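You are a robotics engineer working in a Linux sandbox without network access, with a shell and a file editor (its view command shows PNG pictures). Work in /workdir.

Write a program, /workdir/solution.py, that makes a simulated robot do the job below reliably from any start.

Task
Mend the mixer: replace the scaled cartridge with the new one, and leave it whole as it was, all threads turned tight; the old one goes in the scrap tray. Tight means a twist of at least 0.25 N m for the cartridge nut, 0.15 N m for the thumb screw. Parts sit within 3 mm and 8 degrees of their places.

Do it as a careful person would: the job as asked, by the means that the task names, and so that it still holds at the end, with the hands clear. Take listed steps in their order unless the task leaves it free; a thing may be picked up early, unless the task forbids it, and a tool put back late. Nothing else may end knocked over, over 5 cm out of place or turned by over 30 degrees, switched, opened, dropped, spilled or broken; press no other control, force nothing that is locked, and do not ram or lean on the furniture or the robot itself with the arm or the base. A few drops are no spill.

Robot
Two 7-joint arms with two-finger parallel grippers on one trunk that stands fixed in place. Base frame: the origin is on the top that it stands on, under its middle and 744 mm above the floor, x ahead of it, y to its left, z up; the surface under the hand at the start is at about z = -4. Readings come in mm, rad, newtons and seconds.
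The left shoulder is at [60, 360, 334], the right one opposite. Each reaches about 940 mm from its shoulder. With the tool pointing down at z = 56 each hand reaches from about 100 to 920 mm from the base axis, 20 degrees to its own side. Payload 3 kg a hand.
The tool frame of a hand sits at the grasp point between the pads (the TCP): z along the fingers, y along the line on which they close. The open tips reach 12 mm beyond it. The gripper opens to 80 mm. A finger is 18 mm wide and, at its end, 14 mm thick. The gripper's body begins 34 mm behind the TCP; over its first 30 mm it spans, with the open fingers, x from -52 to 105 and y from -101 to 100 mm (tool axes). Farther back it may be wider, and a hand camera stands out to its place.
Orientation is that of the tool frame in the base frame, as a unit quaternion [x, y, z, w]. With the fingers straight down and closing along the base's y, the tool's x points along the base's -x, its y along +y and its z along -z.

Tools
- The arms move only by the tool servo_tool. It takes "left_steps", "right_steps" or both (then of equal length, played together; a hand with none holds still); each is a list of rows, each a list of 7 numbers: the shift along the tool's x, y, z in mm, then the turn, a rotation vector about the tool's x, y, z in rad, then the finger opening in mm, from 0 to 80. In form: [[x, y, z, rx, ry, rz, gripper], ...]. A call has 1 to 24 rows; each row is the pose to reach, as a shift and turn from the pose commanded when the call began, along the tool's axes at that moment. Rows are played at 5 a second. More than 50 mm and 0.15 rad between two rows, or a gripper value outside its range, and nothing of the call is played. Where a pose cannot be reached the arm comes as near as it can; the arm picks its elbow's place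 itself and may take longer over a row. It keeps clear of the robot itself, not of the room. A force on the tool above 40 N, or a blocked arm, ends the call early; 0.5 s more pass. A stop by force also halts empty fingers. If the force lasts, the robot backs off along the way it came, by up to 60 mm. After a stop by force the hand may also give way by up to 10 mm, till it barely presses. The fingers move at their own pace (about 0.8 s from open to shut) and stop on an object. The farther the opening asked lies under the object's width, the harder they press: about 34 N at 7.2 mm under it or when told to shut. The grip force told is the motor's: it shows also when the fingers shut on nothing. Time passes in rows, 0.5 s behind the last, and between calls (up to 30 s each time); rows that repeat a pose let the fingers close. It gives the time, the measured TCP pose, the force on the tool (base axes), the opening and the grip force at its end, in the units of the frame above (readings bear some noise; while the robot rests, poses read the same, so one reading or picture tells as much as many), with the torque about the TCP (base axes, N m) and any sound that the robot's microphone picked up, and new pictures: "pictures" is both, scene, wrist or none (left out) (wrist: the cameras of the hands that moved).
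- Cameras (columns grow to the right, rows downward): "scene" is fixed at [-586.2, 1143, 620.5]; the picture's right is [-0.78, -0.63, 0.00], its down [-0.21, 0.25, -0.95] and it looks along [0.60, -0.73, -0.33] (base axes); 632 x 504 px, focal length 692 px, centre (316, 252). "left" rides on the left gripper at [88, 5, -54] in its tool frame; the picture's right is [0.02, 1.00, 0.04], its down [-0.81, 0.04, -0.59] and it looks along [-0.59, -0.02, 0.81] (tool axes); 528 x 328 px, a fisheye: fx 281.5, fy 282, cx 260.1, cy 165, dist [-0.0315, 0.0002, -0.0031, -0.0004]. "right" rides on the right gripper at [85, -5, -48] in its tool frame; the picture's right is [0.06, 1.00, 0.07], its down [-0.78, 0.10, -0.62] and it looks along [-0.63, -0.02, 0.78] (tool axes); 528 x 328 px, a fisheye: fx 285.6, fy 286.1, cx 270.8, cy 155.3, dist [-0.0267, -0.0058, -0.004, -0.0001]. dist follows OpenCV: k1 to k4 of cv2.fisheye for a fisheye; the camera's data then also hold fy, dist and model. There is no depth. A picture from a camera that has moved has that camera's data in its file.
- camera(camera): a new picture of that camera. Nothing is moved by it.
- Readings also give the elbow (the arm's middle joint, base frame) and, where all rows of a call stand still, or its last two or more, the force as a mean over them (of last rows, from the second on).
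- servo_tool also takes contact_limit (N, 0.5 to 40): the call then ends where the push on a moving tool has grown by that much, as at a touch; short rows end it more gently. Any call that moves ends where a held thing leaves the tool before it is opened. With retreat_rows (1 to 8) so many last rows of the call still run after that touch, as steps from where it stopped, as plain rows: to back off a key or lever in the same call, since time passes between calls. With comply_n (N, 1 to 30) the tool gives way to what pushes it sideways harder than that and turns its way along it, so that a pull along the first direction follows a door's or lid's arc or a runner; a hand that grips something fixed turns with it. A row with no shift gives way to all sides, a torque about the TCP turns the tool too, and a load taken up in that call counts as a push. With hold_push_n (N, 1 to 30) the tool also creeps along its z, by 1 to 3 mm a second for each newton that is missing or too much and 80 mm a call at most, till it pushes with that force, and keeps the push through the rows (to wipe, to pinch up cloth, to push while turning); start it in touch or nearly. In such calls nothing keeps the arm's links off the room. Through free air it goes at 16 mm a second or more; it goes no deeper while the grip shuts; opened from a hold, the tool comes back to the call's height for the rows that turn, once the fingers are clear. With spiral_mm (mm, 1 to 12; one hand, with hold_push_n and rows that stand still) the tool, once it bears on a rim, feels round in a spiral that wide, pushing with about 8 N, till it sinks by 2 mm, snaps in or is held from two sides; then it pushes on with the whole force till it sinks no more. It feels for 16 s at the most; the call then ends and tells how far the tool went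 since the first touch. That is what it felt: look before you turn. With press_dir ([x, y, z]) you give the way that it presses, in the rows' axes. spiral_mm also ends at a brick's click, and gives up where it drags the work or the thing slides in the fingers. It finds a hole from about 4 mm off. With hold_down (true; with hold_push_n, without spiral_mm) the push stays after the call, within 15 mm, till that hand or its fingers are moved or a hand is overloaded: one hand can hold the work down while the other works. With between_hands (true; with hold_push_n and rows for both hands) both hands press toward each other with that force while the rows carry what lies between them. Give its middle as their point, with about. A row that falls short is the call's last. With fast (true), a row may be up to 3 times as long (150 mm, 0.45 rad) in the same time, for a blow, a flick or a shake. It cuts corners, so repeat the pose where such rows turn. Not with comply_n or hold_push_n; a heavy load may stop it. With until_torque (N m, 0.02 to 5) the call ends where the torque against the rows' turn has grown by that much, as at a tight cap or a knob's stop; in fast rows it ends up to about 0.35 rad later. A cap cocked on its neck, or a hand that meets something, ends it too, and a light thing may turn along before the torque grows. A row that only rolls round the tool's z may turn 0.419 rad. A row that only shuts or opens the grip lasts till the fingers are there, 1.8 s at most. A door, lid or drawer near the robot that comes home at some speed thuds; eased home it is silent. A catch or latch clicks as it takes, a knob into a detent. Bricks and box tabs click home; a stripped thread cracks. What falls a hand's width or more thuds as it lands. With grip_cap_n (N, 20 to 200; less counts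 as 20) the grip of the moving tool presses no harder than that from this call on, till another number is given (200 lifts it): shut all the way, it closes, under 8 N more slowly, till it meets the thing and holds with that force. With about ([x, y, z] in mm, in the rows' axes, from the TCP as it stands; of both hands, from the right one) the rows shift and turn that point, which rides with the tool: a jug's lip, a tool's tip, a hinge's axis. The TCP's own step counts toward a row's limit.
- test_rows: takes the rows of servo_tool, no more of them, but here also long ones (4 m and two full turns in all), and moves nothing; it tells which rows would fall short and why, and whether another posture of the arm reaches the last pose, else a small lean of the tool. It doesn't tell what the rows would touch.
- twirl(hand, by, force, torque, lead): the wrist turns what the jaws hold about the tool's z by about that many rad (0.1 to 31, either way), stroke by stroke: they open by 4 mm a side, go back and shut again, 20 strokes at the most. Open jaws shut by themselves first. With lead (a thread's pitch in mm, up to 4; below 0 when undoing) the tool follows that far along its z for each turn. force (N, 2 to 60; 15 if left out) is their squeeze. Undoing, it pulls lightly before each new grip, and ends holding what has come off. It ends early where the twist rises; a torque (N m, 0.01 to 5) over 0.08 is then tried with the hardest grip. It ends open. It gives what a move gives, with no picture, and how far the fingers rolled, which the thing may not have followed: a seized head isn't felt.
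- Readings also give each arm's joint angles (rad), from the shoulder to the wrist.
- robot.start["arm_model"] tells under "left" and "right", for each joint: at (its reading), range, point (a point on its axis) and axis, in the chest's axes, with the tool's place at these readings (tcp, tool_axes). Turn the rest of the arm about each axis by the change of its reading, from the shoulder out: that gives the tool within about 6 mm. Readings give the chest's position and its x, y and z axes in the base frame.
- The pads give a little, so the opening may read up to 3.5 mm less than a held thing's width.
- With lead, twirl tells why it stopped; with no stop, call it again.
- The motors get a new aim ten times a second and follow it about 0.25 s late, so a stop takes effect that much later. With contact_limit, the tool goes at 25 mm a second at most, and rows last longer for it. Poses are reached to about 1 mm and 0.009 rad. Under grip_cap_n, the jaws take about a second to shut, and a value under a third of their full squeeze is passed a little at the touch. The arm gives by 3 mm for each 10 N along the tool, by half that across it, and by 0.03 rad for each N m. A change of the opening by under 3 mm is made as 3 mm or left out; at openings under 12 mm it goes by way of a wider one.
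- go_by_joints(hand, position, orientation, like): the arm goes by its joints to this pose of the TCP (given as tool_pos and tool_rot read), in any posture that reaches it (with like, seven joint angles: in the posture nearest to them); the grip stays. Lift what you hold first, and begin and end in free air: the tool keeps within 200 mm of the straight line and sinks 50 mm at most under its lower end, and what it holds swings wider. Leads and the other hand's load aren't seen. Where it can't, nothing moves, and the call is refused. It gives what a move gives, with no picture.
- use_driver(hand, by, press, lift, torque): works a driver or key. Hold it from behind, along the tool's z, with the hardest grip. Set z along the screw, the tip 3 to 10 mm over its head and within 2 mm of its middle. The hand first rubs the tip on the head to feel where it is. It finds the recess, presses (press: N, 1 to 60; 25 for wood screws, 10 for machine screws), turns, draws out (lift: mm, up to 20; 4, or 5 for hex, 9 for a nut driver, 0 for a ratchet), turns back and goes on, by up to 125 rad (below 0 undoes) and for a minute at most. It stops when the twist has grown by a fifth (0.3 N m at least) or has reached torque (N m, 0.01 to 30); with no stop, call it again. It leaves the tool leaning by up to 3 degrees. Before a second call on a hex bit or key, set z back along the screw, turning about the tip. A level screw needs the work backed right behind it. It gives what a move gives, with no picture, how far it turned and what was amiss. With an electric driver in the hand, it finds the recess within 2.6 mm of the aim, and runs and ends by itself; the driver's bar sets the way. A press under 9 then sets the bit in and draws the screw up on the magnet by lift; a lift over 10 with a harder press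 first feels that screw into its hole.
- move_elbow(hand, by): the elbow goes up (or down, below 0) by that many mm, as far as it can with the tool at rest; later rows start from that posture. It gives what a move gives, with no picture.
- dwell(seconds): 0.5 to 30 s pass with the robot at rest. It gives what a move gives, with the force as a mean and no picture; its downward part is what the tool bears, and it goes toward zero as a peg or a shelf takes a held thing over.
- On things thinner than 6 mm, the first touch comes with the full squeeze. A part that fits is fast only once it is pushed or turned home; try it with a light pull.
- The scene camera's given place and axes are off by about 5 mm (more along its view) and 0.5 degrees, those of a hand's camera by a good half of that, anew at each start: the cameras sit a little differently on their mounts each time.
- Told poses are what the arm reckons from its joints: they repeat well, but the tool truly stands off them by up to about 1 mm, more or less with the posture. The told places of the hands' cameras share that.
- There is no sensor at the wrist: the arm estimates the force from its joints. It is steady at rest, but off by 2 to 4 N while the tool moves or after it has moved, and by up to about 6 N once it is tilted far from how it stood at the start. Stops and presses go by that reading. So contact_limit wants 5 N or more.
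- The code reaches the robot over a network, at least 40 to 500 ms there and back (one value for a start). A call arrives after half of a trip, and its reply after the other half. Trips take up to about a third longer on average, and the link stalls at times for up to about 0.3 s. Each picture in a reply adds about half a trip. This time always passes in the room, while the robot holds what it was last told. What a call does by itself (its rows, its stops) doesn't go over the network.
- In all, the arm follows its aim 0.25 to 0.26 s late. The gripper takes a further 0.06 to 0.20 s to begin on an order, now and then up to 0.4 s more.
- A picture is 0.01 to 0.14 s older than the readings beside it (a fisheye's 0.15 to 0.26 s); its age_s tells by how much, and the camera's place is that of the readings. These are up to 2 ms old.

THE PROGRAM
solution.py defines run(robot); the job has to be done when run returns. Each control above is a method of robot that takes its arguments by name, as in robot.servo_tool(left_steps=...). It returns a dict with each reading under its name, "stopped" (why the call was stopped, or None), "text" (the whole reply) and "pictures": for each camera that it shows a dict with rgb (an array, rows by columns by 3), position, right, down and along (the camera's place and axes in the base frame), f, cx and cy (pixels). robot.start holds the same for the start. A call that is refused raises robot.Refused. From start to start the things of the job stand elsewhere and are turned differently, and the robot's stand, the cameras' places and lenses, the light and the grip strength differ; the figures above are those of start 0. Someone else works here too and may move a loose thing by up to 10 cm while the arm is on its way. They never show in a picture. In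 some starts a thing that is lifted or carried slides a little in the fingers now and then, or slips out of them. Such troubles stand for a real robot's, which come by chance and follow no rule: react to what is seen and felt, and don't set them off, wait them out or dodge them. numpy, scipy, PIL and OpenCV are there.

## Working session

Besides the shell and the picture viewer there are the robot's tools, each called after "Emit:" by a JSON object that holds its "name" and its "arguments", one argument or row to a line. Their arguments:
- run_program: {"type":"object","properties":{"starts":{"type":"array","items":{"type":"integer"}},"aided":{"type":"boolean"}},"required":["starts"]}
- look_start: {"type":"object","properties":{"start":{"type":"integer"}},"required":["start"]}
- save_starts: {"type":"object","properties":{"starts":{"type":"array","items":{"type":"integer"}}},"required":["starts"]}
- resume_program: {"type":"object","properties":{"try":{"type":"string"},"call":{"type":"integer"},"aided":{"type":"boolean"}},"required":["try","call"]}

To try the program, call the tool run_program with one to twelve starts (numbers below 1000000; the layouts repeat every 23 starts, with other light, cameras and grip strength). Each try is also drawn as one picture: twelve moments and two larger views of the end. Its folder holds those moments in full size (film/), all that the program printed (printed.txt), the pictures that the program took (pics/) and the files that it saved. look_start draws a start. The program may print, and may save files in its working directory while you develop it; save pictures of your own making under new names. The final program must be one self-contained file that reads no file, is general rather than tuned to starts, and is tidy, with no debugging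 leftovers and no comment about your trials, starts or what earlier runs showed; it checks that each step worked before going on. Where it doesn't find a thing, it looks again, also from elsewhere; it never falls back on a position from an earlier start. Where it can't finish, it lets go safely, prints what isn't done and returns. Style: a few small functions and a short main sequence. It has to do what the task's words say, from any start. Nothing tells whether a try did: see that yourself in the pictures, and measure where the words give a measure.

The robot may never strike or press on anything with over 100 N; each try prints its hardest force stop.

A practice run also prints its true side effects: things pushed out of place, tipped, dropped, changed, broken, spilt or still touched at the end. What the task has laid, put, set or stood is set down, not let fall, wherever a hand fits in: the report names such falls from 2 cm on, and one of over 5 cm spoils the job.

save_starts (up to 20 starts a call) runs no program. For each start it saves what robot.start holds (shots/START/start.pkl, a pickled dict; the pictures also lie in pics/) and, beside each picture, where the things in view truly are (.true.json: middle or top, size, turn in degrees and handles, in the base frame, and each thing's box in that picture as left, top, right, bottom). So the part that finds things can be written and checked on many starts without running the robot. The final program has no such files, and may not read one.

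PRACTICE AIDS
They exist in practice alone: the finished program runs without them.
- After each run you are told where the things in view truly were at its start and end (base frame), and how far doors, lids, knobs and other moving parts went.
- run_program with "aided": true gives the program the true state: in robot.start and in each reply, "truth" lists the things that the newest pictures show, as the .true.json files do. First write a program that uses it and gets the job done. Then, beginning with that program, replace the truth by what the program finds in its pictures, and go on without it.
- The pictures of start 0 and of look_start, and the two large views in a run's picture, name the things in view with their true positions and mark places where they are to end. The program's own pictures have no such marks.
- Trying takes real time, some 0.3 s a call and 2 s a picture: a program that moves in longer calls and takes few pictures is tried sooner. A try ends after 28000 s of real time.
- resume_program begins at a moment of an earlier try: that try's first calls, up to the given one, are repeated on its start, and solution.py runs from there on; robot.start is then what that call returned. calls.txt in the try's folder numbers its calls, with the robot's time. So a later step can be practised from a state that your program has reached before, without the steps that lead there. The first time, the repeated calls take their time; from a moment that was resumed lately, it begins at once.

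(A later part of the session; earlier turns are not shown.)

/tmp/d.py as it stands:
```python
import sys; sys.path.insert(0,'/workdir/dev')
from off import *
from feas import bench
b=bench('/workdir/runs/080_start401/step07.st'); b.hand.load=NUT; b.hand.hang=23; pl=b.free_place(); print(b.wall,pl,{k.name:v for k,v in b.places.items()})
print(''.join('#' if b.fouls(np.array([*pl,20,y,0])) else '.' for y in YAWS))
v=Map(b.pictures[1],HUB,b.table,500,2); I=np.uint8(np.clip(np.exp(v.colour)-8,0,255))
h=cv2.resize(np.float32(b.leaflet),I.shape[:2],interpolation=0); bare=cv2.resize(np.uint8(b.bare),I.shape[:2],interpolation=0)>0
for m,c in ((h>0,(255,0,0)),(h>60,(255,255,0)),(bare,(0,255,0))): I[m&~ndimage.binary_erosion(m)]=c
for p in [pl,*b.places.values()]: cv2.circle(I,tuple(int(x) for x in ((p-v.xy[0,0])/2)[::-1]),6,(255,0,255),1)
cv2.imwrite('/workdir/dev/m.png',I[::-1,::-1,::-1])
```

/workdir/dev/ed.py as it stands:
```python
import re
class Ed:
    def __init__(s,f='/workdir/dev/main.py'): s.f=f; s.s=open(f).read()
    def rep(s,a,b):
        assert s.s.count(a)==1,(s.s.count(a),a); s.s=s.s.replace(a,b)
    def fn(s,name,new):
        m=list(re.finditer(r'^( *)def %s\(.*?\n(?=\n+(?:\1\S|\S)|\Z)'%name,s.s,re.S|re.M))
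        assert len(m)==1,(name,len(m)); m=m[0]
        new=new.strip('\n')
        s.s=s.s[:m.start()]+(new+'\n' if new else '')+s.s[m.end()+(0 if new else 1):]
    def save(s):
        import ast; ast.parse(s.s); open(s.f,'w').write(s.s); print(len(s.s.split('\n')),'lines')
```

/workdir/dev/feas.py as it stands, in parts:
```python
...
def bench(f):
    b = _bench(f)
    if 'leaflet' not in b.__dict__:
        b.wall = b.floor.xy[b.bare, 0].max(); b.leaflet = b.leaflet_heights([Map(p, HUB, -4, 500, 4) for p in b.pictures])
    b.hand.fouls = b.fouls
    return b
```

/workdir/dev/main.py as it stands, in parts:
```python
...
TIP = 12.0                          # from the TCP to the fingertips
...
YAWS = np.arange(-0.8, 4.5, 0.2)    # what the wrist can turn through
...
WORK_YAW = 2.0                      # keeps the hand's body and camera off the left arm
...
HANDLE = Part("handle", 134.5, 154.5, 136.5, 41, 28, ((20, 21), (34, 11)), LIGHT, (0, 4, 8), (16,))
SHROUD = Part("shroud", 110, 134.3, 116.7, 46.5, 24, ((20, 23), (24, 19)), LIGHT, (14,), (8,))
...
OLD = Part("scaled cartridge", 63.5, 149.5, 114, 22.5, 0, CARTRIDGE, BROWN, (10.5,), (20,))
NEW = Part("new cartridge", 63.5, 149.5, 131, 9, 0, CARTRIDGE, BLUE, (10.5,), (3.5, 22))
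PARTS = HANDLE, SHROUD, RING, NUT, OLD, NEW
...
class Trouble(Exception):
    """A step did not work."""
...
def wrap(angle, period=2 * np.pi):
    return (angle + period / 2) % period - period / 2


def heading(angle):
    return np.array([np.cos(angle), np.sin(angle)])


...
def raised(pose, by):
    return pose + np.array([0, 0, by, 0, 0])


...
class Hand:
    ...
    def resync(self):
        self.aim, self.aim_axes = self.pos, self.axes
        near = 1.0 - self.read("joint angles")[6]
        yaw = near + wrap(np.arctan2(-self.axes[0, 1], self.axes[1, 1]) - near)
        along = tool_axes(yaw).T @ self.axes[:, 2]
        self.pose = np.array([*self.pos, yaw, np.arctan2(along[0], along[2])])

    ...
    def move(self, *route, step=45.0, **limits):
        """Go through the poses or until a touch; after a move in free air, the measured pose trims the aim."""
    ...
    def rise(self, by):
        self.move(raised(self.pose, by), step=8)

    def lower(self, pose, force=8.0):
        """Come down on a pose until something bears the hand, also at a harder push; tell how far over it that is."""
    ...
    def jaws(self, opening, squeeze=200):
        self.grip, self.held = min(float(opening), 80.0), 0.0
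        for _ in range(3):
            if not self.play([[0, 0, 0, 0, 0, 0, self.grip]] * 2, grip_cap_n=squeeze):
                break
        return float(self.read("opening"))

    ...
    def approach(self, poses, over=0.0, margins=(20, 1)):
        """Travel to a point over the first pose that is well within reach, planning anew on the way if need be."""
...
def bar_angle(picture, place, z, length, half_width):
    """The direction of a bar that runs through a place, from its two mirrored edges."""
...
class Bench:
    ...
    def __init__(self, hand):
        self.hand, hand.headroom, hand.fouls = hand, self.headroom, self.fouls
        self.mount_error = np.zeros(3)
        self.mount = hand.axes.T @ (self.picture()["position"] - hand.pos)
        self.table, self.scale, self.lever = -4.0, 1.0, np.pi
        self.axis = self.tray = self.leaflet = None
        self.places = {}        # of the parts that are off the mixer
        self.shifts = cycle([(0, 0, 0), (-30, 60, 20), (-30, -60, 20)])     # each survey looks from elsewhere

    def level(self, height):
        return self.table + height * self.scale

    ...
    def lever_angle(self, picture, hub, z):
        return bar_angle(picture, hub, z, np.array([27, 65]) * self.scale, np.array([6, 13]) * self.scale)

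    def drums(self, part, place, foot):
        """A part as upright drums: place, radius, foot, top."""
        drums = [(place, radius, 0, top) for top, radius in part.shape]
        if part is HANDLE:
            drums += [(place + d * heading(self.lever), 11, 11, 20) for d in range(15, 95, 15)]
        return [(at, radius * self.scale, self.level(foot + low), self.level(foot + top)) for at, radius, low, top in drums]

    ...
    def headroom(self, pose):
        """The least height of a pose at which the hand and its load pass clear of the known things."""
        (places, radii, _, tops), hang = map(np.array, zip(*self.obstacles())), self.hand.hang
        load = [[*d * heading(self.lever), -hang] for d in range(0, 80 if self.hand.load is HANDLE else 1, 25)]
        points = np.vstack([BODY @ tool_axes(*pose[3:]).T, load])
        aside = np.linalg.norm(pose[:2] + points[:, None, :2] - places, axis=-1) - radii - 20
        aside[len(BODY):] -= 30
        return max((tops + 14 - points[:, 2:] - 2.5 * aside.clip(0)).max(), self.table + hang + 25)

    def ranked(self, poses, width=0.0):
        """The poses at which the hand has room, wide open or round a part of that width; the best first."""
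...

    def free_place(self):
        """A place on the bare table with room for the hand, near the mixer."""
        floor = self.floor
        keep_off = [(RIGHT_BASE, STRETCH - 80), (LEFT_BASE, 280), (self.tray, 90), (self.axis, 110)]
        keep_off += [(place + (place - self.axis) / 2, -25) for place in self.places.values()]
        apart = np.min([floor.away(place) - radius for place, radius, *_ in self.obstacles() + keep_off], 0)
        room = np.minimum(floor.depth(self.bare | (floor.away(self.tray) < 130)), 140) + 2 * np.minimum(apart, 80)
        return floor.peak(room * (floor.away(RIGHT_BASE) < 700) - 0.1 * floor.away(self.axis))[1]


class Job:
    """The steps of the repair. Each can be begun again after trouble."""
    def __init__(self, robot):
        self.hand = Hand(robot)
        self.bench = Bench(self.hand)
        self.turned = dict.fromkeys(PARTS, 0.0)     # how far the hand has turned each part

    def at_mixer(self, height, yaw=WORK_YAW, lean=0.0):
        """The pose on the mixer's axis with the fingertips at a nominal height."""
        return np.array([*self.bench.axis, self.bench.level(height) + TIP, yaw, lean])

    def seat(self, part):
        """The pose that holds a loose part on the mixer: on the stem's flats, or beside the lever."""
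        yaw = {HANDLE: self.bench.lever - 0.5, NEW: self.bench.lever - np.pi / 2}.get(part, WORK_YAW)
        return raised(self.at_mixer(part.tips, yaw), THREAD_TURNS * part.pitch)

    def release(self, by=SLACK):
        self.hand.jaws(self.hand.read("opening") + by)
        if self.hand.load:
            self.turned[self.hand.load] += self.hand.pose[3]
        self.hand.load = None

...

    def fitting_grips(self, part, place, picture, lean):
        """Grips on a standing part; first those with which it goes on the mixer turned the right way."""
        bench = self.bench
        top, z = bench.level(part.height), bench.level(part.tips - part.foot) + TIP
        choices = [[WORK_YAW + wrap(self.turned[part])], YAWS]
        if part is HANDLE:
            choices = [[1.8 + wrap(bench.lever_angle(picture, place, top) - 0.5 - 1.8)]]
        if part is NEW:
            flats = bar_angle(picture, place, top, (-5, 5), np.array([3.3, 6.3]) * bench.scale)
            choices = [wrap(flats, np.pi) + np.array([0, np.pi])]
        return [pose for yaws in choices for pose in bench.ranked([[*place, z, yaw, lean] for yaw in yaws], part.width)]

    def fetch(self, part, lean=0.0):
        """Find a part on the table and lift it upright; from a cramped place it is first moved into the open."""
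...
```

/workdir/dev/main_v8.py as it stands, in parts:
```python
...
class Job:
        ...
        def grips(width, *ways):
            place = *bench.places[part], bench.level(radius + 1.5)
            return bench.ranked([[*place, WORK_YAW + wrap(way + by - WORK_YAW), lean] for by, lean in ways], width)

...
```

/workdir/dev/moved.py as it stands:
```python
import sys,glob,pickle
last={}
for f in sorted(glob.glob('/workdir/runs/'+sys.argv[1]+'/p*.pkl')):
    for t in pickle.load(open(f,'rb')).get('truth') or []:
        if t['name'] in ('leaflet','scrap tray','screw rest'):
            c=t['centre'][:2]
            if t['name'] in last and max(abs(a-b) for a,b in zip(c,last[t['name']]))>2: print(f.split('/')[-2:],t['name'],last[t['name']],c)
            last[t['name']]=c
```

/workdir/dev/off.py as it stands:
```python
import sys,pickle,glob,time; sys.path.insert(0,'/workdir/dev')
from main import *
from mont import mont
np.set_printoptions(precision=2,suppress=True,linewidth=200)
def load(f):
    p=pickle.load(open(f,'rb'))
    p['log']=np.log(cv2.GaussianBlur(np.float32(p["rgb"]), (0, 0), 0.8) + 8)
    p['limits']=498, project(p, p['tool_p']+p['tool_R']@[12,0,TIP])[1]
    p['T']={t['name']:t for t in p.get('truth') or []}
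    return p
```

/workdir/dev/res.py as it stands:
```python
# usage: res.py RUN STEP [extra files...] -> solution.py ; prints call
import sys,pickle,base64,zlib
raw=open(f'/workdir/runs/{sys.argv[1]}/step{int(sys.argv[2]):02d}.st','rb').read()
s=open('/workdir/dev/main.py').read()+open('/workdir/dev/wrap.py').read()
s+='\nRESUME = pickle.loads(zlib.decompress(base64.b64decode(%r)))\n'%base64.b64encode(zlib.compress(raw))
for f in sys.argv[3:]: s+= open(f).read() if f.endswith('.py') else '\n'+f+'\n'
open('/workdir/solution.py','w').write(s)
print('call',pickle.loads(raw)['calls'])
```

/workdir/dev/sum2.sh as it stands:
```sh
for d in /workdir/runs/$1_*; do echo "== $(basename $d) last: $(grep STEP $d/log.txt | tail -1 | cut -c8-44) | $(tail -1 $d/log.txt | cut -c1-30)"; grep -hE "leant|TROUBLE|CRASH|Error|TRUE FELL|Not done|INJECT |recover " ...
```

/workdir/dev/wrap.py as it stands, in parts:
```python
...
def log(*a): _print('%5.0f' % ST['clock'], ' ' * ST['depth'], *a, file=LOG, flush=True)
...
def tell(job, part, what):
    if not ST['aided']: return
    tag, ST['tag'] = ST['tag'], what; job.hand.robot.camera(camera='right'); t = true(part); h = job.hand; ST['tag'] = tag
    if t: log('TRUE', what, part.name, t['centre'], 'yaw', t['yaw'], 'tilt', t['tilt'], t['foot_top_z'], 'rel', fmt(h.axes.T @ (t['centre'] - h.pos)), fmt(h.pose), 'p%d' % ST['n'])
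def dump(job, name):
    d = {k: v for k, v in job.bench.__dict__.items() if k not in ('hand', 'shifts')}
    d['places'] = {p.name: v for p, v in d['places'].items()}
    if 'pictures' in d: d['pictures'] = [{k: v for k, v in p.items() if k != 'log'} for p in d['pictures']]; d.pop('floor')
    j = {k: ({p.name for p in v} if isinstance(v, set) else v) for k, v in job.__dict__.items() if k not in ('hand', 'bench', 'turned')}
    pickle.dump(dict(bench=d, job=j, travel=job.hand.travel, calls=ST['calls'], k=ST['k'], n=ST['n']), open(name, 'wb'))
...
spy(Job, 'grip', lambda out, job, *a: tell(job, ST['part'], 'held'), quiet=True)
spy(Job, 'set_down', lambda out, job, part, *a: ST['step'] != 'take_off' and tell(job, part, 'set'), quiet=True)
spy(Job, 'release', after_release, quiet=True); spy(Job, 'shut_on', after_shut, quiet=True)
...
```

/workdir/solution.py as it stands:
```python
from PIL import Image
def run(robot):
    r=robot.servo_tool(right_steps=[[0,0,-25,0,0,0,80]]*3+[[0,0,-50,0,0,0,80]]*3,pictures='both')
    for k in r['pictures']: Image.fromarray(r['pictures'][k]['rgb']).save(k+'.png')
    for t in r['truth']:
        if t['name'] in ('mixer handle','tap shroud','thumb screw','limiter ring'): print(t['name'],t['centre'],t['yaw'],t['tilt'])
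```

```bash
cd /workdir/dev && cut -c1-150 ../runs/086*/log.txt | head -40
```

```text
    0  recover shroud
  236   TRUE released shroud [186.0, 95.0, 138.0] yaw -72.0 tilt 32 [110.0, 166.0] rel [-52.2 14.7 27.5] [221.1 53.6 165.5 2.00 -0.00] p1
  244    lower -> 16.21 
  245   feel -> 16.21 
  253   TRUE held shroud [185.0, 94.0, 139.0] yaw -69.0 tilt 29 [113.0, 165.0] rel [2.24 -0.60 9.5] [177.8 93.4 145.4 2.00 0.00] p2
  256   STOP stopped in row 4 (right hand): the held thing left the tool; the commanded pose is now the measured one
  256   TROUBLE in recover the held thing left the tool [175.7 92.9 161.5 2.01 0.01] open 21.1 call 164 
  256  PRINT the held thing left the tool
  256  TRUE recovered shroud [186.0, 98.0, 140.0] yaw -54.0 tilt 23 [116.0, 163.0] rel [-0.41 -11.6 21.5] [175.7 92.9 161.5 2.01 0.01] p3
  256  TRUE recovered thumb screw [371.0, 53.0, 11.0] yaw 12.0 tilt 0 [-3.0, 25.0] rel [117.7 -160.6 150.8] [175.7 92.9 161.5 2.01 0.01] p4
  256  STEP 4 take_off shroud call 166
  257  PRINT take_off shroud: the held thing left the tool
  257  recover shroud
  259   TRUE released shroud [184.0, 98.0, 139.0] yaw -56.0 tilt 29 [112.0, 165.0] rel [-1.32 -9.9 22.5] [175.7 92.8 161.5 2.01 -0.00] p5
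  267    lower -> 14.21 
  268   feel -> 14.21 
  276   TRUE held shroud [184.0, 97.0, 139.0] yaw -55.0 tilt 28 [113.0, 164.0] rel [-1.10 -0.77 6.82] [177.8 93.4 143.4 2.00 0.00] p6
  281   lower -> 21.11 
  282   TRUE released shroud [177.0, 93.0, 123.0] yaw -63.0 tilt 0 [111.0, 136.0] rel [0.17 1.71 27.2] [178.5 93.8 150.3 2.00 -0.00] p7
  290    lower -> 0.61 
  291   feel -> 0.61 
  301    lower -> 0.71 
  302   feel -> 0.71 
  310   TRUE held shroud [177.0, 93.0, 123.0] yaw -63.0 tilt 0 [111.0, 136.0] rel [-0.01 0.68 5.80] [177.8 93.4 129.2 2.00 0.00] p8
  318    lower -> -1.33 
  320    TRUE released shroud [340.0, -52.0, 4.0] yaw -63.0 tilt 0 [-9.0, 17.0] rel [-0.10 -0.04 5.00] [340.0 -52.1 9.1 2.00 0.00] p9
  322  TRUE done shroud [340.0, -52.0, 4.0] yaw -63.0 tilt 0 [-9.0, 17.0] rel [-0.28 -0.25 55.1] [340.0 -52.1 59.1 2.00 0.00] p10
  322  END
```

```bash
cd /workdir/dev && python3 - <<'E'
from ed import Ed
e=Ed()
e.rep('''        self.turned = dict.fromkeys(PARTS, 0.0)     # how far the hand has turned each part
''','')
e.s=e.s.replace("self.turned[","self.bench.turned[")
e.rep('''        self.shifts = cycle(''','''        self.turned = dict.fromkeys(PARTS, 0.0)     # since it came off; for the load, less the hand's yaw
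        self.shifts = cycle(''')
e.rep("drums += [(place + d * heading(self.lever), 11, 11, 20)","drums += [(place + d * heading(self.lever + self.turned[part]), 11, 11, 20)")
e.rep('''        load = [[*d * heading(self.lever), -hang] for d in range(0, 80 if self.hand.load is HANDLE else 1, 25)]
''','''        lever = heading(self.lever + self.turned[HANDLE] + pose[3])
        load = [[*d * lever, -hang] for d in range(0, 80 if self.hand.load is HANDLE else 1, 25)]
''')
e.fn('set_down','''
    def set_down(self, part, place=None, yaws=(), lean=None):
        """Stand the carried part at a place, or else at a free one; if possible at one of the yaws."""
        hand, bench = self.hand, self.bench
        place = bench.free_place() if place is None else place
        if part is HANDLE:
            yaws = [WORK_YAW - np.clip(wrap(bench.turned[part] + WORK_YAW), -2, 2)]
        poses = bench.grips(part, place, bench.table + hand.hang, hand.pose[4] if lean is None else lean, yaws, YAWS)
        if not -7 < hand.lower(hand.approach(poses, 15)) < 14:
            raise Trouble("it does not come to rest where it should")
        bench.places[part] = place
        self.release()
        hand.rise(50)
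''')
e.rep('''    def free_place(self):''','''    def grips(self, part, place, z, lean, *choices):
        """The poses that have room round a part, for one choice of yaws after the other."""
        return [pose for yaws in choices for pose in self.ranked([[*place, z, yaw, lean] for yaw in yaws], part.width)]

    def free_place(self):''')
e.fn('fitting_grips','''
    def fitting_grips(self, part, place, picture, lean):
        """Grips on a standing part with which it goes on the mixer turned the right way."""
        bench = self.bench
        top, z = bench.level(part.height), bench.level(part.tips - part.foot) + TIP
        if part is NEW:
            flats = wrap(bar_angle(picture, place, top, (-5, 5), np.array([3.3, 6.3]) * bench.scale), np.pi)
            return bench.grips(part, place, z, lean, [flats, flats + np.pi])
        if part is HANDLE:
            bench.turned[part] = bench.lever_angle(picture, place, top) - bench.lever
        yaw = 1.8 + wrap(self.seat(part)[3] + bench.turned[part] - 1.8)
        return bench.grips(part, place, z, lean, [yaw], [] if part is HANDLE else YAWS)
''')
e.save()
E
sed -i "s/if k not in ('hand', 'shifts')}/if k not in ('hand', 'shifts', 'turned')}/" wrap.py; sed -i "s/^    b.hand.fouls = b.fouls/    b.hand.fouls = b.fouls; b.turned = dict.fromkeys(PARTS, 0.0)/" feas.py
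for d in ../runs/080_* ../runs/076_*; do echo -n "${d##*start}:$(sed -n '/STEP 13/,/STEP 14/p' $d/log.txt | grep -o "heard: [a-z, ]*" | cut -c8- | tr '\n' '+') "; done; python3 /tmp/d.py
```

```text
956 lines
400: 401: 402: 403: 404:snap+ 405: 406: 407: 408: 409: 410: 411: 305: 306: 308: 310: 311: 312: 313: 314: 315: 316: 319: 320: 648.0 [ 432. -440.] {'new cartridge': array([169.5, 167. ]), 'handle': array([ 372., -140.]), 'shroud': array([ 424., -248.]), 'limiter ring': array([336., 124.])}
...........................
```

```bash
cd /workdir/runs && for b in $(ls | cut -c1-3 | uniq); do n=$(ls -d ${b}_* | wc -l); s=$(grep -l -r "snap" ${b}_*/log.txt ${b}_*/printed.txt 2>/dev/null | wc -l); p=$(grep -l -r "pop" ${b}_*/log.txt ${b}_*/printed.txt 2>/dev/null | wc -l); [ $((s+p)) -gt 0 ] && echo -n "$b:$s/$p/$n "; done; echo; sed -n '/STEP 13/,/STEP 15/p' 080_start404/log.txt | cut -c1-150; for d in 080_start40[0-4]; do awk '/STEP/{s=$3" "$4" "$5} /heard/{printf "%s: %s; ", s, $NF}' $d/log.txt; echo; done; grep -h -o "heard: [a-z, ]*" */log.txt | sort | uniq -c
```

```text
015:0/1/2 016:0/2/8 017:2/2/1 019:0/1/2 021:1/6/8 023:0/1/1 024:0/12/12 027:1/3/3 043:0/10/12 044:0/1/1 045:0/10/12 047:0/12/12 049:2/8/8 052:0/4/4 055:0/12/12 056:1/12/12 058:0/1/1 062:1/12/12 063:0/4/4 064:0/6/6 066:0/8/8 067:1/4/4 068:2/12/12 074:1/11/12 076:0/12/12 078:0/6/12 080:1/12/12 
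  587  STEP 13 refit shroud call 399
  587    find shroud, [380.0 -152.0], 19.30
  593      -> ([380.0 -152.2], {}) 
  593      TRUE [381.0, -152.0, 8.0] yaw -96.0 tilt 0 err [-1.00 -0.25]
  614   lower -> 0.76 
  622    lower -> 1.02 
  623   feel -> 1.02 
  631     NOTE ['heard: snap']
  632    lower -> -0.18 
  633   feel -> -0.18 
  633  STEP 14 refit handle call 428
  633    find handle, [360.0 -52.0], 27.21
  641      -> ([361.0 -52.1], {}) 
  641      TRUE [362.0, -52.0, 14.0] yaw -96.0 tilt 0 err [-1.00 -0.12]
  641    bar_angle -> 3.05 
  660   lower -> 1.23 
  669    lower -> 1.42 
  670   feel -> 1.42 
  670  STEP 15 tighten thumb screw call 453
4 take_off shroud: pop']; 
4 take_off shroud: pop']; 
4 take_off shroud: pop']; 
4 take_off shroud: pop']; 
4 take_off shroud: pop']; 13 refit shroud: snap']; 
    187 heard: pop
     14 heard: snap
     30 heard: thud
      1 heard: thud, thud
```

```bash
cd /workdir/dev && cat > x12.py <<'E'

def refit(self, part):
    hand = self.hand; part = SHROUD
    pose = hand.approach([self.at_mixer(part.top)], 30)
    hand.jaws(part.core * self.bench.scale)
    hand.lower(pose, 8)
    r = hand.robot.dwell(seconds=1); log('rest', r['right_ft_force'], r['right_tool_pos'])
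    for k in range(12):
        r = hand.robot.servo_tool(right_steps=[[0, 0, 1, 0, 0, 0, hand.grip]] * 4)
        log(k, r['right_ft_force'], r['right_tool_pos'], r['stopped'])
        if r['stopped']: break
    hand.reply = r; hand.resync(); hand.rise(30); tell(self, part, 'x')
Job.refit = refit
E
python3 res.py 080_start403 14 x12.py LAST=14
```

```text
call 492
```

Emit:
{"name": "resume_program", "arguments": {
  "try": "080_start403",
  "call": 492,
  "aided": true
}}

```text
start 403: the program ran to its end; ended at 893 s after 21 calls; force stops 0; side effects: none; picture: runs/087_start403/film.png
truly, at the start (base frame, mm): new cartridge middle [315.0, 112.0, 41.0], turned -82.0 degrees; mixer handle middle [168.0, 124.0, 152.0], turned -104.0 degrees; tap shroud middle [203.0, 116.0, 126.0], turned -104.0 degrees; thumb screw middle [203.0, 116.0, 161.0], turned -104.0 degrees; scrap top [168.0, -102.0, -1.0], turned -105.0 degrees; leaflet middle [531.0, 282.0, 132.0], turned -100.0 degrees; screw rest middle [326.0, 451.0, 22.0], turned -122.0 degrees
truly, at the end (base frame, mm): new cartridge middle [203.0, 116.0, 110.0], turned -104.0 degrees; mixer handle middle [313.0, -47.0, 6.0], turned -104.0 degrees; tap shroud middle [203.0, 116.0, 126.0], turned -103.0 degrees; thumb screw middle [349.0, -55.0, 16.0], turned -22.0 degrees; scaled cartridge middle [168.0, -105.0, 45.0], turned -23.0 degrees; scrap top [168.0, -102.0, -1.0], turned -105.0 degrees; scrap tray middle [168.0, -102.0, 10.0], turned -105.0 degrees; leaflet middle [531.0, 282.0, 132.0], turned -100.0 degrees; screw rest middle [326.0, 451.0, 22.0], turned -122.0 degrees
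```

```bash
cd /workdir/dev && cut -c1-150 ../runs/087*/log.txt | head -40; sed -n '/STEP 13/,/STEP 14/p' ../runs/080_start403/log.txt | cut -c1-100
```

```text
    0  STEP 14 refit handle call 493
  869  lower -> 1.04 
  871  rest [0.4, 2.4, -1.8] [202.7, 115.8, 152.3]
  873  0 [0.4, 1.6, 0.5] [202.7, 115.9, 152.3] None
  874  1 [0.2, 0.4, 3.4] [202.7, 116.0, 152.2] None
  876  2 [-0.2, -0.4, 6.1] [202.7, 116.1, 152.1] None
  878  3 [-0.4, -1.8, 8.8] [202.7, 116.2, 152.1] None
  880  4 [-0.6, -2.8, 11.6] [202.8, 116.4, 152.0] None
  881  5 [-1.0, -3.8, 14.4] [202.7, 116.7, 152.3] None
  883  NOTE ['heard: snap']
  883  6 [-3.0, -5.7, 13.9] [202.7, 115.7, 151.2] None
  884  7 [-3.3, -6.0, 16.9] [202.7, 115.7, 151.2] None
  886  8 [-3.6, -7.3, 20.1] [202.7, 115.7, 151.2] None
  888  9 [-4.2, -8.4, 22.8] [202.7, 115.7, 151.2] None
  889  10 [-4.3, -9.4, 25.6] [202.7, 115.7, 151.2] None
  891  11 [-4.8, -10.4, 28.4] [202.7, 115.7, 151.2] None
  892  TRUE x shroud [203.0, 116.0, 126.0] yaw -103.0 tilt 0 [113.0, 139.0] rel [0.06 -0.00 44.4] [202.7 115.7 181.2 2.00 -0.00] p1
  892  TRUE done handle [313.0, -47.0, 6.0] yaw -104.0 tilt 0 [-5.0, 17.0] rel [193.8 -32.4 164.8] [202.7 115.7 181.2 2.00 -0.00] p2
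  892  END
  802  STEP 13 refit shroud call 459
  802    find shroud, [452.0 -72.0], 21.67
  810      -> ([454.0 -71.5], {}) 
  810      TRUE [453.0, -71.0, 8.0] yaw -103.0 tilt 0 err [1.00 -0.50]
  839   lower -> 1.66 
  849    lower -> 1.34 
  850   feel -> 1.34 
  860    lower -> 1.04 
  861   feel -> 1.04 
  861  STEP 14 refit handle call 492
```

```bash
cd /workdir/dev && python3 - <<'E'
from ed import Ed
e=Ed()
e.fn('feel','''
    def feel(self, part):
        """Press on the part's place with the fingertips, firmly on a push fit; tell how far too high it stands."""
        pose = self.hand.approach([self.at_mixer(part.top)], 30)
        self.hand.jaws(part.core * self.bench.scale)
        high = self.hand.lower(pose)
        if part in (SHROUD, OLD, NEW) and -2.5 < high < part.height / 3:
            high = self.hand.lower(pose, 30)
        self.hand.move(raised(pose, 30))
        return high
''')
e.rep('''            if -2.5 < high < part.height / 3 and part in (SHROUD, OLD, NEW):
                high = self.feel(part, 30)
''','')
e.save()
E
cp main.py main_v14.py; cd ..; cat dev/main.py dev/wrap.py > solution.py && echo "def tell(*a): pass" >> solution.py
```

```text
956 lines
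```

Emit:
{"name": "run_program", "arguments": {
  "starts": [401,412,413,414,415,416,417,418,419,420,421,422],
  "aided": true
}}

```text
start 401: the program ran to its end; ended at 899 s after 554 calls; force stops 0; side effects: none; picture: runs/088_start401/film.png
truly, at the start (base frame, mm): new cartridge middle [172.0, 165.0, 41.0], turned 127.0 degrees; mixer handle middle [156.0, -1.0, 146.0], turned -91.0 degrees; tap shroud middle [191.0, -2.0, 123.0], turned -91.0 degrees; thumb screw middle [191.0, -2.0, 158.0], turned -139.0 degrees; scrap top [227.0, -224.0, 0.0], turned -105.0 degrees; leaflet middle [532.0, 179.0, 121.0], turned -87.0 degrees
truly, at the end (base frame, mm): new cartridge middle [191.0, -2.0, 107.0], turned 89.0 degrees; mixer handle middle [156.0, -1.0, 148.0], turned -91.0 degrees; tap shroud middle [191.0, -2.0, 123.0], turned -91.0 degrees; thumb screw middle [191.0, -2.0, 157.0], turned 28.0 degrees; scaled cartridge middle [227.0, -224.0, 44.0], turned -45.0 degrees; scrap top [227.0, -224.0, 0.0], turned -105.0 degrees; scrap tray middle [227.0, -224.0, 10.0], turned -105.0 degrees

start 412: the program ran to its end; ended at 930 s after 539 calls; force stops 2, the hardest at 44 N; side effects: none; picture: runs/088_start412/film.png
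truly, at the start (base frame, mm): new cartridge middle [194.0, 188.0, 34.0], turned 58.0 degrees; mixer handle middle [100.0, 149.0, 130.0], turned -86.0 degrees; tap shroud middle [131.0, 151.0, 108.0], turned -86.0 degrees; thumb screw middle [131.0, 151.0, 138.0], turned -86.0 degrees; scrap top [174.0, -83.0, -2.0], turned -83.0 degrees; leaflet middle [320.0, 477.0, 127.0], turned -89.0 degrees
truly, at the end (base frame, mm): new cartridge middle [132.0, 151.0, 94.0], turned 95.0 degrees; mixer handle middle [100.0, 148.0, 130.0], turned -85.0 degrees; tap shroud middle [131.0, 151.0, 108.0], turned -85.0 degrees; thumb screw middle [131.0, 151.0, 138.0], turned 71.0 degrees; scaled cartridge middle [172.0, -85.0, 38.0], turned -6.0 degrees; scrap top [174.0, -83.0, -2.0], turned -83.0 degrees; scrap tray middle [174.0, -83.0, 9.0], turned -83.0 degrees

start 413: the program ran to its end; ended at 978 s after 553 calls; force stops 0; side effects: none; picture: runs/088_start413/film.png
truly, at the start (base frame, mm): new cartridge middle [269.0, 258.0, 42.0], turned 175.0 degrees; mixer handle middle [143.0, 209.0, 146.0], turned -98.0 degrees; tap shroud middle [177.0, 204.0, 122.0], turned -98.0 degrees; thumb screw middle [177.0, 204.0, 155.0], turned -98.0 degrees; scrap top [165.0, -36.0, 3.0], turned -100.0 degrees; leaflet middle [430.0, 586.0, 122.0], turned -85.0 degrees; screw rest middle [177.0, 508.0, 9.0], turned -58.0 degrees
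truly, at the end (base frame, mm): new cartridge middle [177.0, 205.0, 107.0], turned 81.0 degrees; mixer handle middle [143.0, 210.0, 146.0], turned -99.0 degrees; tap shroud middle [177.0, 204.0, 122.0], turned -98.0 degrees; thumb screw middle [177.0, 204.0, 155.0], turned 3.0 degrees; scaled cartridge middle [164.0, -41.0, 46.0], turned 4.0 degrees; scrap top [165.0, -36.0, 3.0], turned -100.0 degrees; scrap tray middle [165.0, -36.0, 13.0], turned -100.0 degrees

start 414: the program ran to its end; ended at 922 s after 591 calls; force stops 0; side effects: none; picture: runs/088_start414/film.png
truly, at the start (base frame, mm): new cartridge middle [28.0, 95.0, 38.0], turned 131.0 degrees; mixer handle middle [108.0, 166.0, 138.0], turned -93.0 degrees; tap shroud middle [140.0, 164.0, 115.0], turned -93.0 degrees; thumb screw middle [140.0, 164.0, 147.0], turned -93.0 degrees; scrap top [162.0, -64.0, 0.0], turned -108.0 degrees; leaflet middle [363.0, 435.0, 120.0], turned -81.0 degrees
truly, at the end (base frame, mm): new cartridge middle [141.0, 164.0, 100.0], turned 87.0 degrees; mixer handle middle [107.0, 166.0, 138.0], turned -93.0 degrees; tap shroud middle [140.0, 164.0, 115.0], turned -96.0 degrees; thumb screw middle [140.0, 164.0, 147.0], turned 38.0 degrees; scaled cartridge middle [162.0, -64.0, 42.0], turned -2.0 degrees; scrap top [162.0, -64.0, 0.0], turned -108.0 degrees; scrap tray middle [162.0, -64.0, 12.0], turned -108.0 degrees

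start 415: the program ran to its end; ended at 851 s after 673 calls; force stops 0; side effects: none; picture: runs/088_start415/film.png
truly, at the start (base frame, mm): new cartridge middle [163.0, 251.0, 35.0], turned 145.0 degrees; mixer handle middle [133.0, 119.0, 131.0], turned -97.0 degrees; tap shroud middle [164.0, 116.0, 110.0], turned -97.0 degrees; thumb screw middle [164.0, 116.0, 141.0], turned -140.0 degrees; leaflet middle [494.0, 370.0, 118.0], turned -109.0 degrees; screw rest middle [204.0, 420.0, 4.0], turned -144.0 degrees
truly, at the end (base frame, mm): mixer handle middle [132.0, 120.0, 132.0], turned -97.0 degrees; tap shroud middle [164.0, 116.0, 110.0], turned -97.0 degrees; thumb screw middle [164.0, 116.0, 141.0], turned 12.0 degrees; scaled cartridge middle [177.0, -106.0, 39.0], turned -16.0 degrees; scrap tray middle [177.0, -104.0, 9.0], turned -95.0 degrees

start 416: the program ran to its end; ended at 927 s after 543 calls; force stops 0; side effects: none; picture: runs/088_start416/film.png
truly, at the start (base frame, mm): new cartridge middle [187.0, 243.0, 43.0], turned 87.0 degrees; mixer handle middle [141.0, 93.0, 150.0], turned -101.0 degrees; tap shroud middle [175.0, 87.0, 126.0], turned -101.0 degrees; thumb screw middle [175.0, 87.0, 160.0], turned 125.0 degrees; scrap top [166.0, -135.0, 2.0], turned -117.0 degrees; leaflet middle [423.0, 371.0, 121.0], turned -102.0 degrees; screw rest middle [181.0, 384.0, 8.0], turned -69.0 degrees
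truly, at the end (base frame, mm): new cartridge middle [175.0, 87.0, 110.0], turned 79.0 degrees; mixer handle middle [140.0, 93.0, 150.0], turned -101.0 degrees; tap shroud middle [175.0, 87.0, 126.0], turned -98.0 degrees; thumb screw middle [175.0, 87.0, 160.0], turned 66.0 degrees; scaled cartridge middle [168.0, -136.0, 47.0], turned -21.0 degrees; scrap tray middle [166.0, -135.0, 13.0], turned -117.0 degrees

start 417: the program ran to its end; ended at 882 s after 612 calls; force stops 1, the hardest at 40 N; side effects: none; picture: runs/088_start417/film.png
truly, at the start (base frame, mm): new cartridge middle [217.0, 41.0, 41.0], turned -27.0 degrees; mixer handle middle [118.0, 141.0, 148.0], turned -104.0 degrees; tap shroud middle [153.0, 133.0, 124.0], turned -104.0 degrees; thumb screw middle [153.0, 133.0, 160.0], turned -32.0 degrees; scrap top [133.0, -75.0, -1.0], turned -102.0 degrees; leaflet middle [424.0, 368.0, 119.0], turned -112.0 degrees
truly, at the end (base frame, mm): new cartridge middle [153.0, 133.0, 108.0], turned -104.0 degrees; mixer handle middle [118.0, 141.0, 149.0], turned -104.0 degrees; tap shroud middle [153.0, 133.0, 124.0], turned -104.0 degrees; thumb screw middle [153.0, 133.0, 159.0], turned -99.0 degrees; scaled cartridge middle [132.0, -76.0, 45.0], turned -23.0 degrees; scrap top [133.0, -75.0, -1.0], turned -102.0 degrees; scrap tray middle [133.0, -75.0, 10.0], turned -102.0 degrees

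start 418: the program ran to its end; ended at 1063 s after 1100 calls; force stops 0; side effects: none; picture: runs/088_start418/film.png
truly, at the start (base frame, mm): new cartridge middle [210.0, 326.0, 35.0], turned -53.0 degrees; mixer handle middle [115.0, 209.0, 139.0], turned -85.0 degrees; tap shroud middle [149.0, 212.0, 116.0], turned -85.0 degrees; thumb screw middle [149.0, 212.0, 150.0], turned 82.0 degrees; scrap top [188.0, 10.0, -5.0], turned -92.0 degrees; leaflet middle [433.0, 516.0, 123.0], turned -78.0 degrees; screw rest middle [137.0, 461.0, 1.0], turned 123.0 degrees
truly, at the end (base frame, mm): new cartridge middle [149.0, 213.0, 100.0], turned 95.0 degrees; mixer handle middle [114.0, 209.0, 140.0], turned -85.0 degrees; tap shroud middle [149.0, 212.0, 116.0], turned -85.0 degrees; thumb screw middle [149.0, 212.0, 149.0], turned 84.0 degrees; scaled cartridge middle [189.0, 8.0, 39.0], turned -84.0 degrees; scrap top [188.0, 10.0, -5.0], turned -92.0 degrees; scrap tray middle [188.0, 10.0, 7.0], turned -92.0 degrees

start 419: the program ran to its end; ended at 951 s after 566 calls; force stops 1, the hardest at 40 N; side effects: none; picture: runs/088_start419/film.png
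truly, at the start (base frame, mm): new cartridge middle [361.0, 203.0, 42.0], turned 14.0 degrees; mixer handle middle [107.0, 164.0, 149.0], turned -91.0 degrees; tap shroud middle [142.0, 164.0, 124.0], turned -91.0 degrees; thumb screw middle [142.0, 164.0, 159.0], turned 67.0 degrees; scrap top [136.0, -66.0, 1.0], turned -86.0 degrees; leaflet middle [387.0, 529.0, 128.0], turned -93.0 degrees; screw rest middle [130.0, 507.0, 7.0], turned -58.0 degrees
truly, at the end (base frame, mm): new cartridge middle [142.0, 164.0, 109.0], turned -91.0 degrees; mixer handle middle [107.0, 164.0, 149.0], turned -91.0 degrees; tap shroud middle [142.0, 164.0, 124.0], turned -93.0 degrees; thumb screw middle [142.0, 164.0, 159.0], turned 1.0 degrees; scaled cartridge middle [135.0, -69.0, 46.0], turned 1.0 degrees; scrap top [136.0, -66.0, 1.0], turned -86.0 degrees; scrap tray middle [136.0, -66.0, 12.0], turned -86.0 degrees

start 420: the program ran to its end; ended at 997 s after 715 calls; force stops 0; side effects: none; picture: runs/088_start420/film.png
truly, at the start (base frame, mm): new cartridge middle [238.0, 345.0, 40.0], turned -42.0 degrees; mixer handle middle [167.0, 172.0, 149.0], turned -99.0 degrees; tap shroud middle [202.0, 166.0, 124.0], turned -99.0 degrees; thumb screw middle [202.0, 166.0, 159.0], turned 2.0 degrees; scrap top [195.0, -67.0, -2.0], turned -90.0 degrees; leaflet middle [442.0, 346.0, 118.0], turned -99.0 degrees; screw rest middle [227.0, 427.0, 5.0], turned -72.0 degrees
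truly, at the end (base frame, mm): new cartridge middle [202.0, 167.0, 108.0], turned 81.0 degrees; mixer handle middle [167.0, 172.0, 149.0], turned -99.0 degrees; tap shroud middle [202.0, 166.0, 124.0], turned -100.0 degrees; thumb screw middle [202.0, 166.0, 159.0], turned 71.0 degrees; scaled cartridge middle [195.0, -67.0, 44.0], turned -7.0 degrees; scrap tray middle [195.0, -67.0, 8.0], turned -90.0 degrees

start 421: the program ran to its end; ended at 935 s after 746 calls; force stops 0; side effects: none; picture: runs/088_start421/film.png
truly, at the start (base frame, mm): new cartridge middle [26.0, 201.0, 40.0], turned 26.0 degrees; mixer handle middle [132.0, 98.0, 150.0], turned -104.0 degrees; tap shroud middle [167.0, 90.0, 125.0], turned -104.0 degrees; thumb screw middle [167.0, 90.0, 160.0], turned 38.0 degrees; scrap top [145.0, -144.0, -2.0], turned -104.0 degrees; leaflet middle [483.0, 373.0, 135.0], turned -91.0 degrees; screw rest middle [293.0, 388.0, 5.0], turned 69.0 degrees
truly, at the end (base frame, mm): new cartridge middle [167.0, 90.0, 109.0], turned -104.0 degrees; mixer handle middle [132.0, 98.0, 150.0], turned -104.0 degrees; tap shroud middle [167.0, 90.0, 125.0], turned -104.0 degrees; thumb screw middle [167.0, 90.0, 160.0], turned -120.0 degrees; scaled cartridge middle [145.0, -147.0, 44.0], turned -12.0 degrees; scrap top [145.0, -144.0, -2.0], turned -104.0 degrees; scrap tray middle [145.0, -144.0, 10.0], turned -104.0 degrees

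start 422: the program ran to its end; ended at 934 s after 595 calls; force stops 0; side effects: none; picture: runs/088_start422/film.png
truly, at the start (base frame, mm): new cartridge middle [219.0, 264.0, 40.0], turned -146.0 degrees; mixer handle middle [137.0, 132.0, 137.0], turned -102.0 degrees; tap shroud middle [168.0, 125.0, 115.0], turned -102.0 degrees; thumb screw middle [168.0, 125.0, 147.0], turned -147.0 degrees; leaflet middle [489.0, 303.0, 125.0], turned -106.0 degrees; screw rest middle [205.0, 411.0, 23.0], turned -103.0 degrees
truly, at the end (base frame, mm): new cartridge middle [168.0, 125.0, 101.0], turned -102.0 degrees; mixer handle middle [137.0, 132.0, 138.0], turned -102.0 degrees; tap shroud middle [168.0, 125.0, 115.0], turned -102.0 degrees; thumb screw middle [168.0, 125.0, 146.0], turned -67.0 degrees; scaled cartridge middle [156.0, -103.0, 44.0], turned -22.0 degrees; scrap tray middle [157.0, -104.0, 13.0], turned -89.0 degrees
```

```bash
cd /workdir/dev && W=130 N=10 bash sum2.sh 088; for d in ../runs/088_*; do python3 moved.py $(basename $d); done; cat > snap.sh <<'E'
for d in /workdir/runs/$1_*; do echo "${d##*start}: NEW $(sed -n '/STEP 9/,/STEP 10/p' $d/log.txt | grep -E "lower ->" | tail -3 | awk '{printf "%s ",$NF}') SHROUD $(sed -n '/STEP 13/,/STEP 14/p' $d/log.txt | grep -E "heard|lower ->" | awk '{printf "%s ",$NF}')"; done
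E
bash snap.sh 088
```

```text
== 088_start401 last: STEP 16 scrap scaled cartridge call 5 |   899  END
== 088_start412 last: STEP 16 scrap scaled cartridge call 5 |   930  END
 689 feel stopped in row 1 (right hand): the force on the tool passed its limit at 40 N (t [131.2 151.7 127.7 2.00 0.00] open 24.1 <limiter ring>
== 088_start413 last: STEP 16 scrap scaled cartridge call 5 |   977  END
== 088_start414 last: STEP 16 scrap scaled cartridge call 5 |   922  END
== 088_start415 last: STEP 16 scrap scaled cartridge call 6 |   851  END
== 088_start416 last: STEP 16 scrap scaled cartridge call 5 |   926  END
== 088_start417 last: STEP 16 scrap scaled cartridge call 6 |   882  END
 586 shut_on the fingers did not find the part [392.5 -175.8 8.6 2.00 0.00] open 0.0  <limiter ring>
 625  = limiter ring [416.0, -117.0, 0.0] yaw -104.0 tilt 0 [-5.0, 5.0]
== 088_start418 last: STEP 16 scrap scaled cartridge call 1 |  1063  END
== 088_start419 last: STEP 16 scrap scaled cartridge call 5 |   951  END
== 088_start420 last: STEP 16 scrap scaled cartridge call 7 |   996  END
== 088_start421 last: STEP 16 scrap scaled cartridge call 7 |   934  END
 479 set_down a pose is out of reach [414.6 -242.6 94.6 4.40 -0.35] open 39.4  <new cartridge>
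== 088_start422 last: STEP 16 scrap scaled cartridge call 5 |   934  END
401: NEW 0.18 0.45 0.45  SHROUD 0.73 0.84 snap'] -0.36 
412: NEW 1.37 0.73 0.73  SHROUD 1.40 1.10 snap'] 0.10 
413: NEW 1.20 1.20 1.20  SHROUD 1.98 1.08 snap'] -0.02 
414: NEW 0.84 0.56 0.86  SHROUD 1.13 1.13 snap'] -0.07 
415: NEW 0.38 0.18 0.18  SHROUD 1.21 0.66 snap'] -0.44 
416: NEW 0.94 0.63 0.83  SHROUD 1.87 1.09 snap'] -0.11 
417: NEW 0.37 0.39 0.59  SHROUD 0.80 0.78 snap'] -0.72 
418: NEW 0.62 0.51 0.51  SHROUD 0.83 1.25 snap'] -0.05 
419: NEW 1.00 0.90 0.80  SHROUD 1.41 1.15 snap'] -0.05 
420: NEW 0.87 0.89 0.89  SHROUD 1.50 1.28 snap'] 0.08 
421: NEW 0.32 0.72 0.52  SHROUD 2.12 0.88 snap'] -0.32 
422: NEW 0.14 0.56 0.46  SHROUD 2.02 0.80 snap'] -0.30 
```

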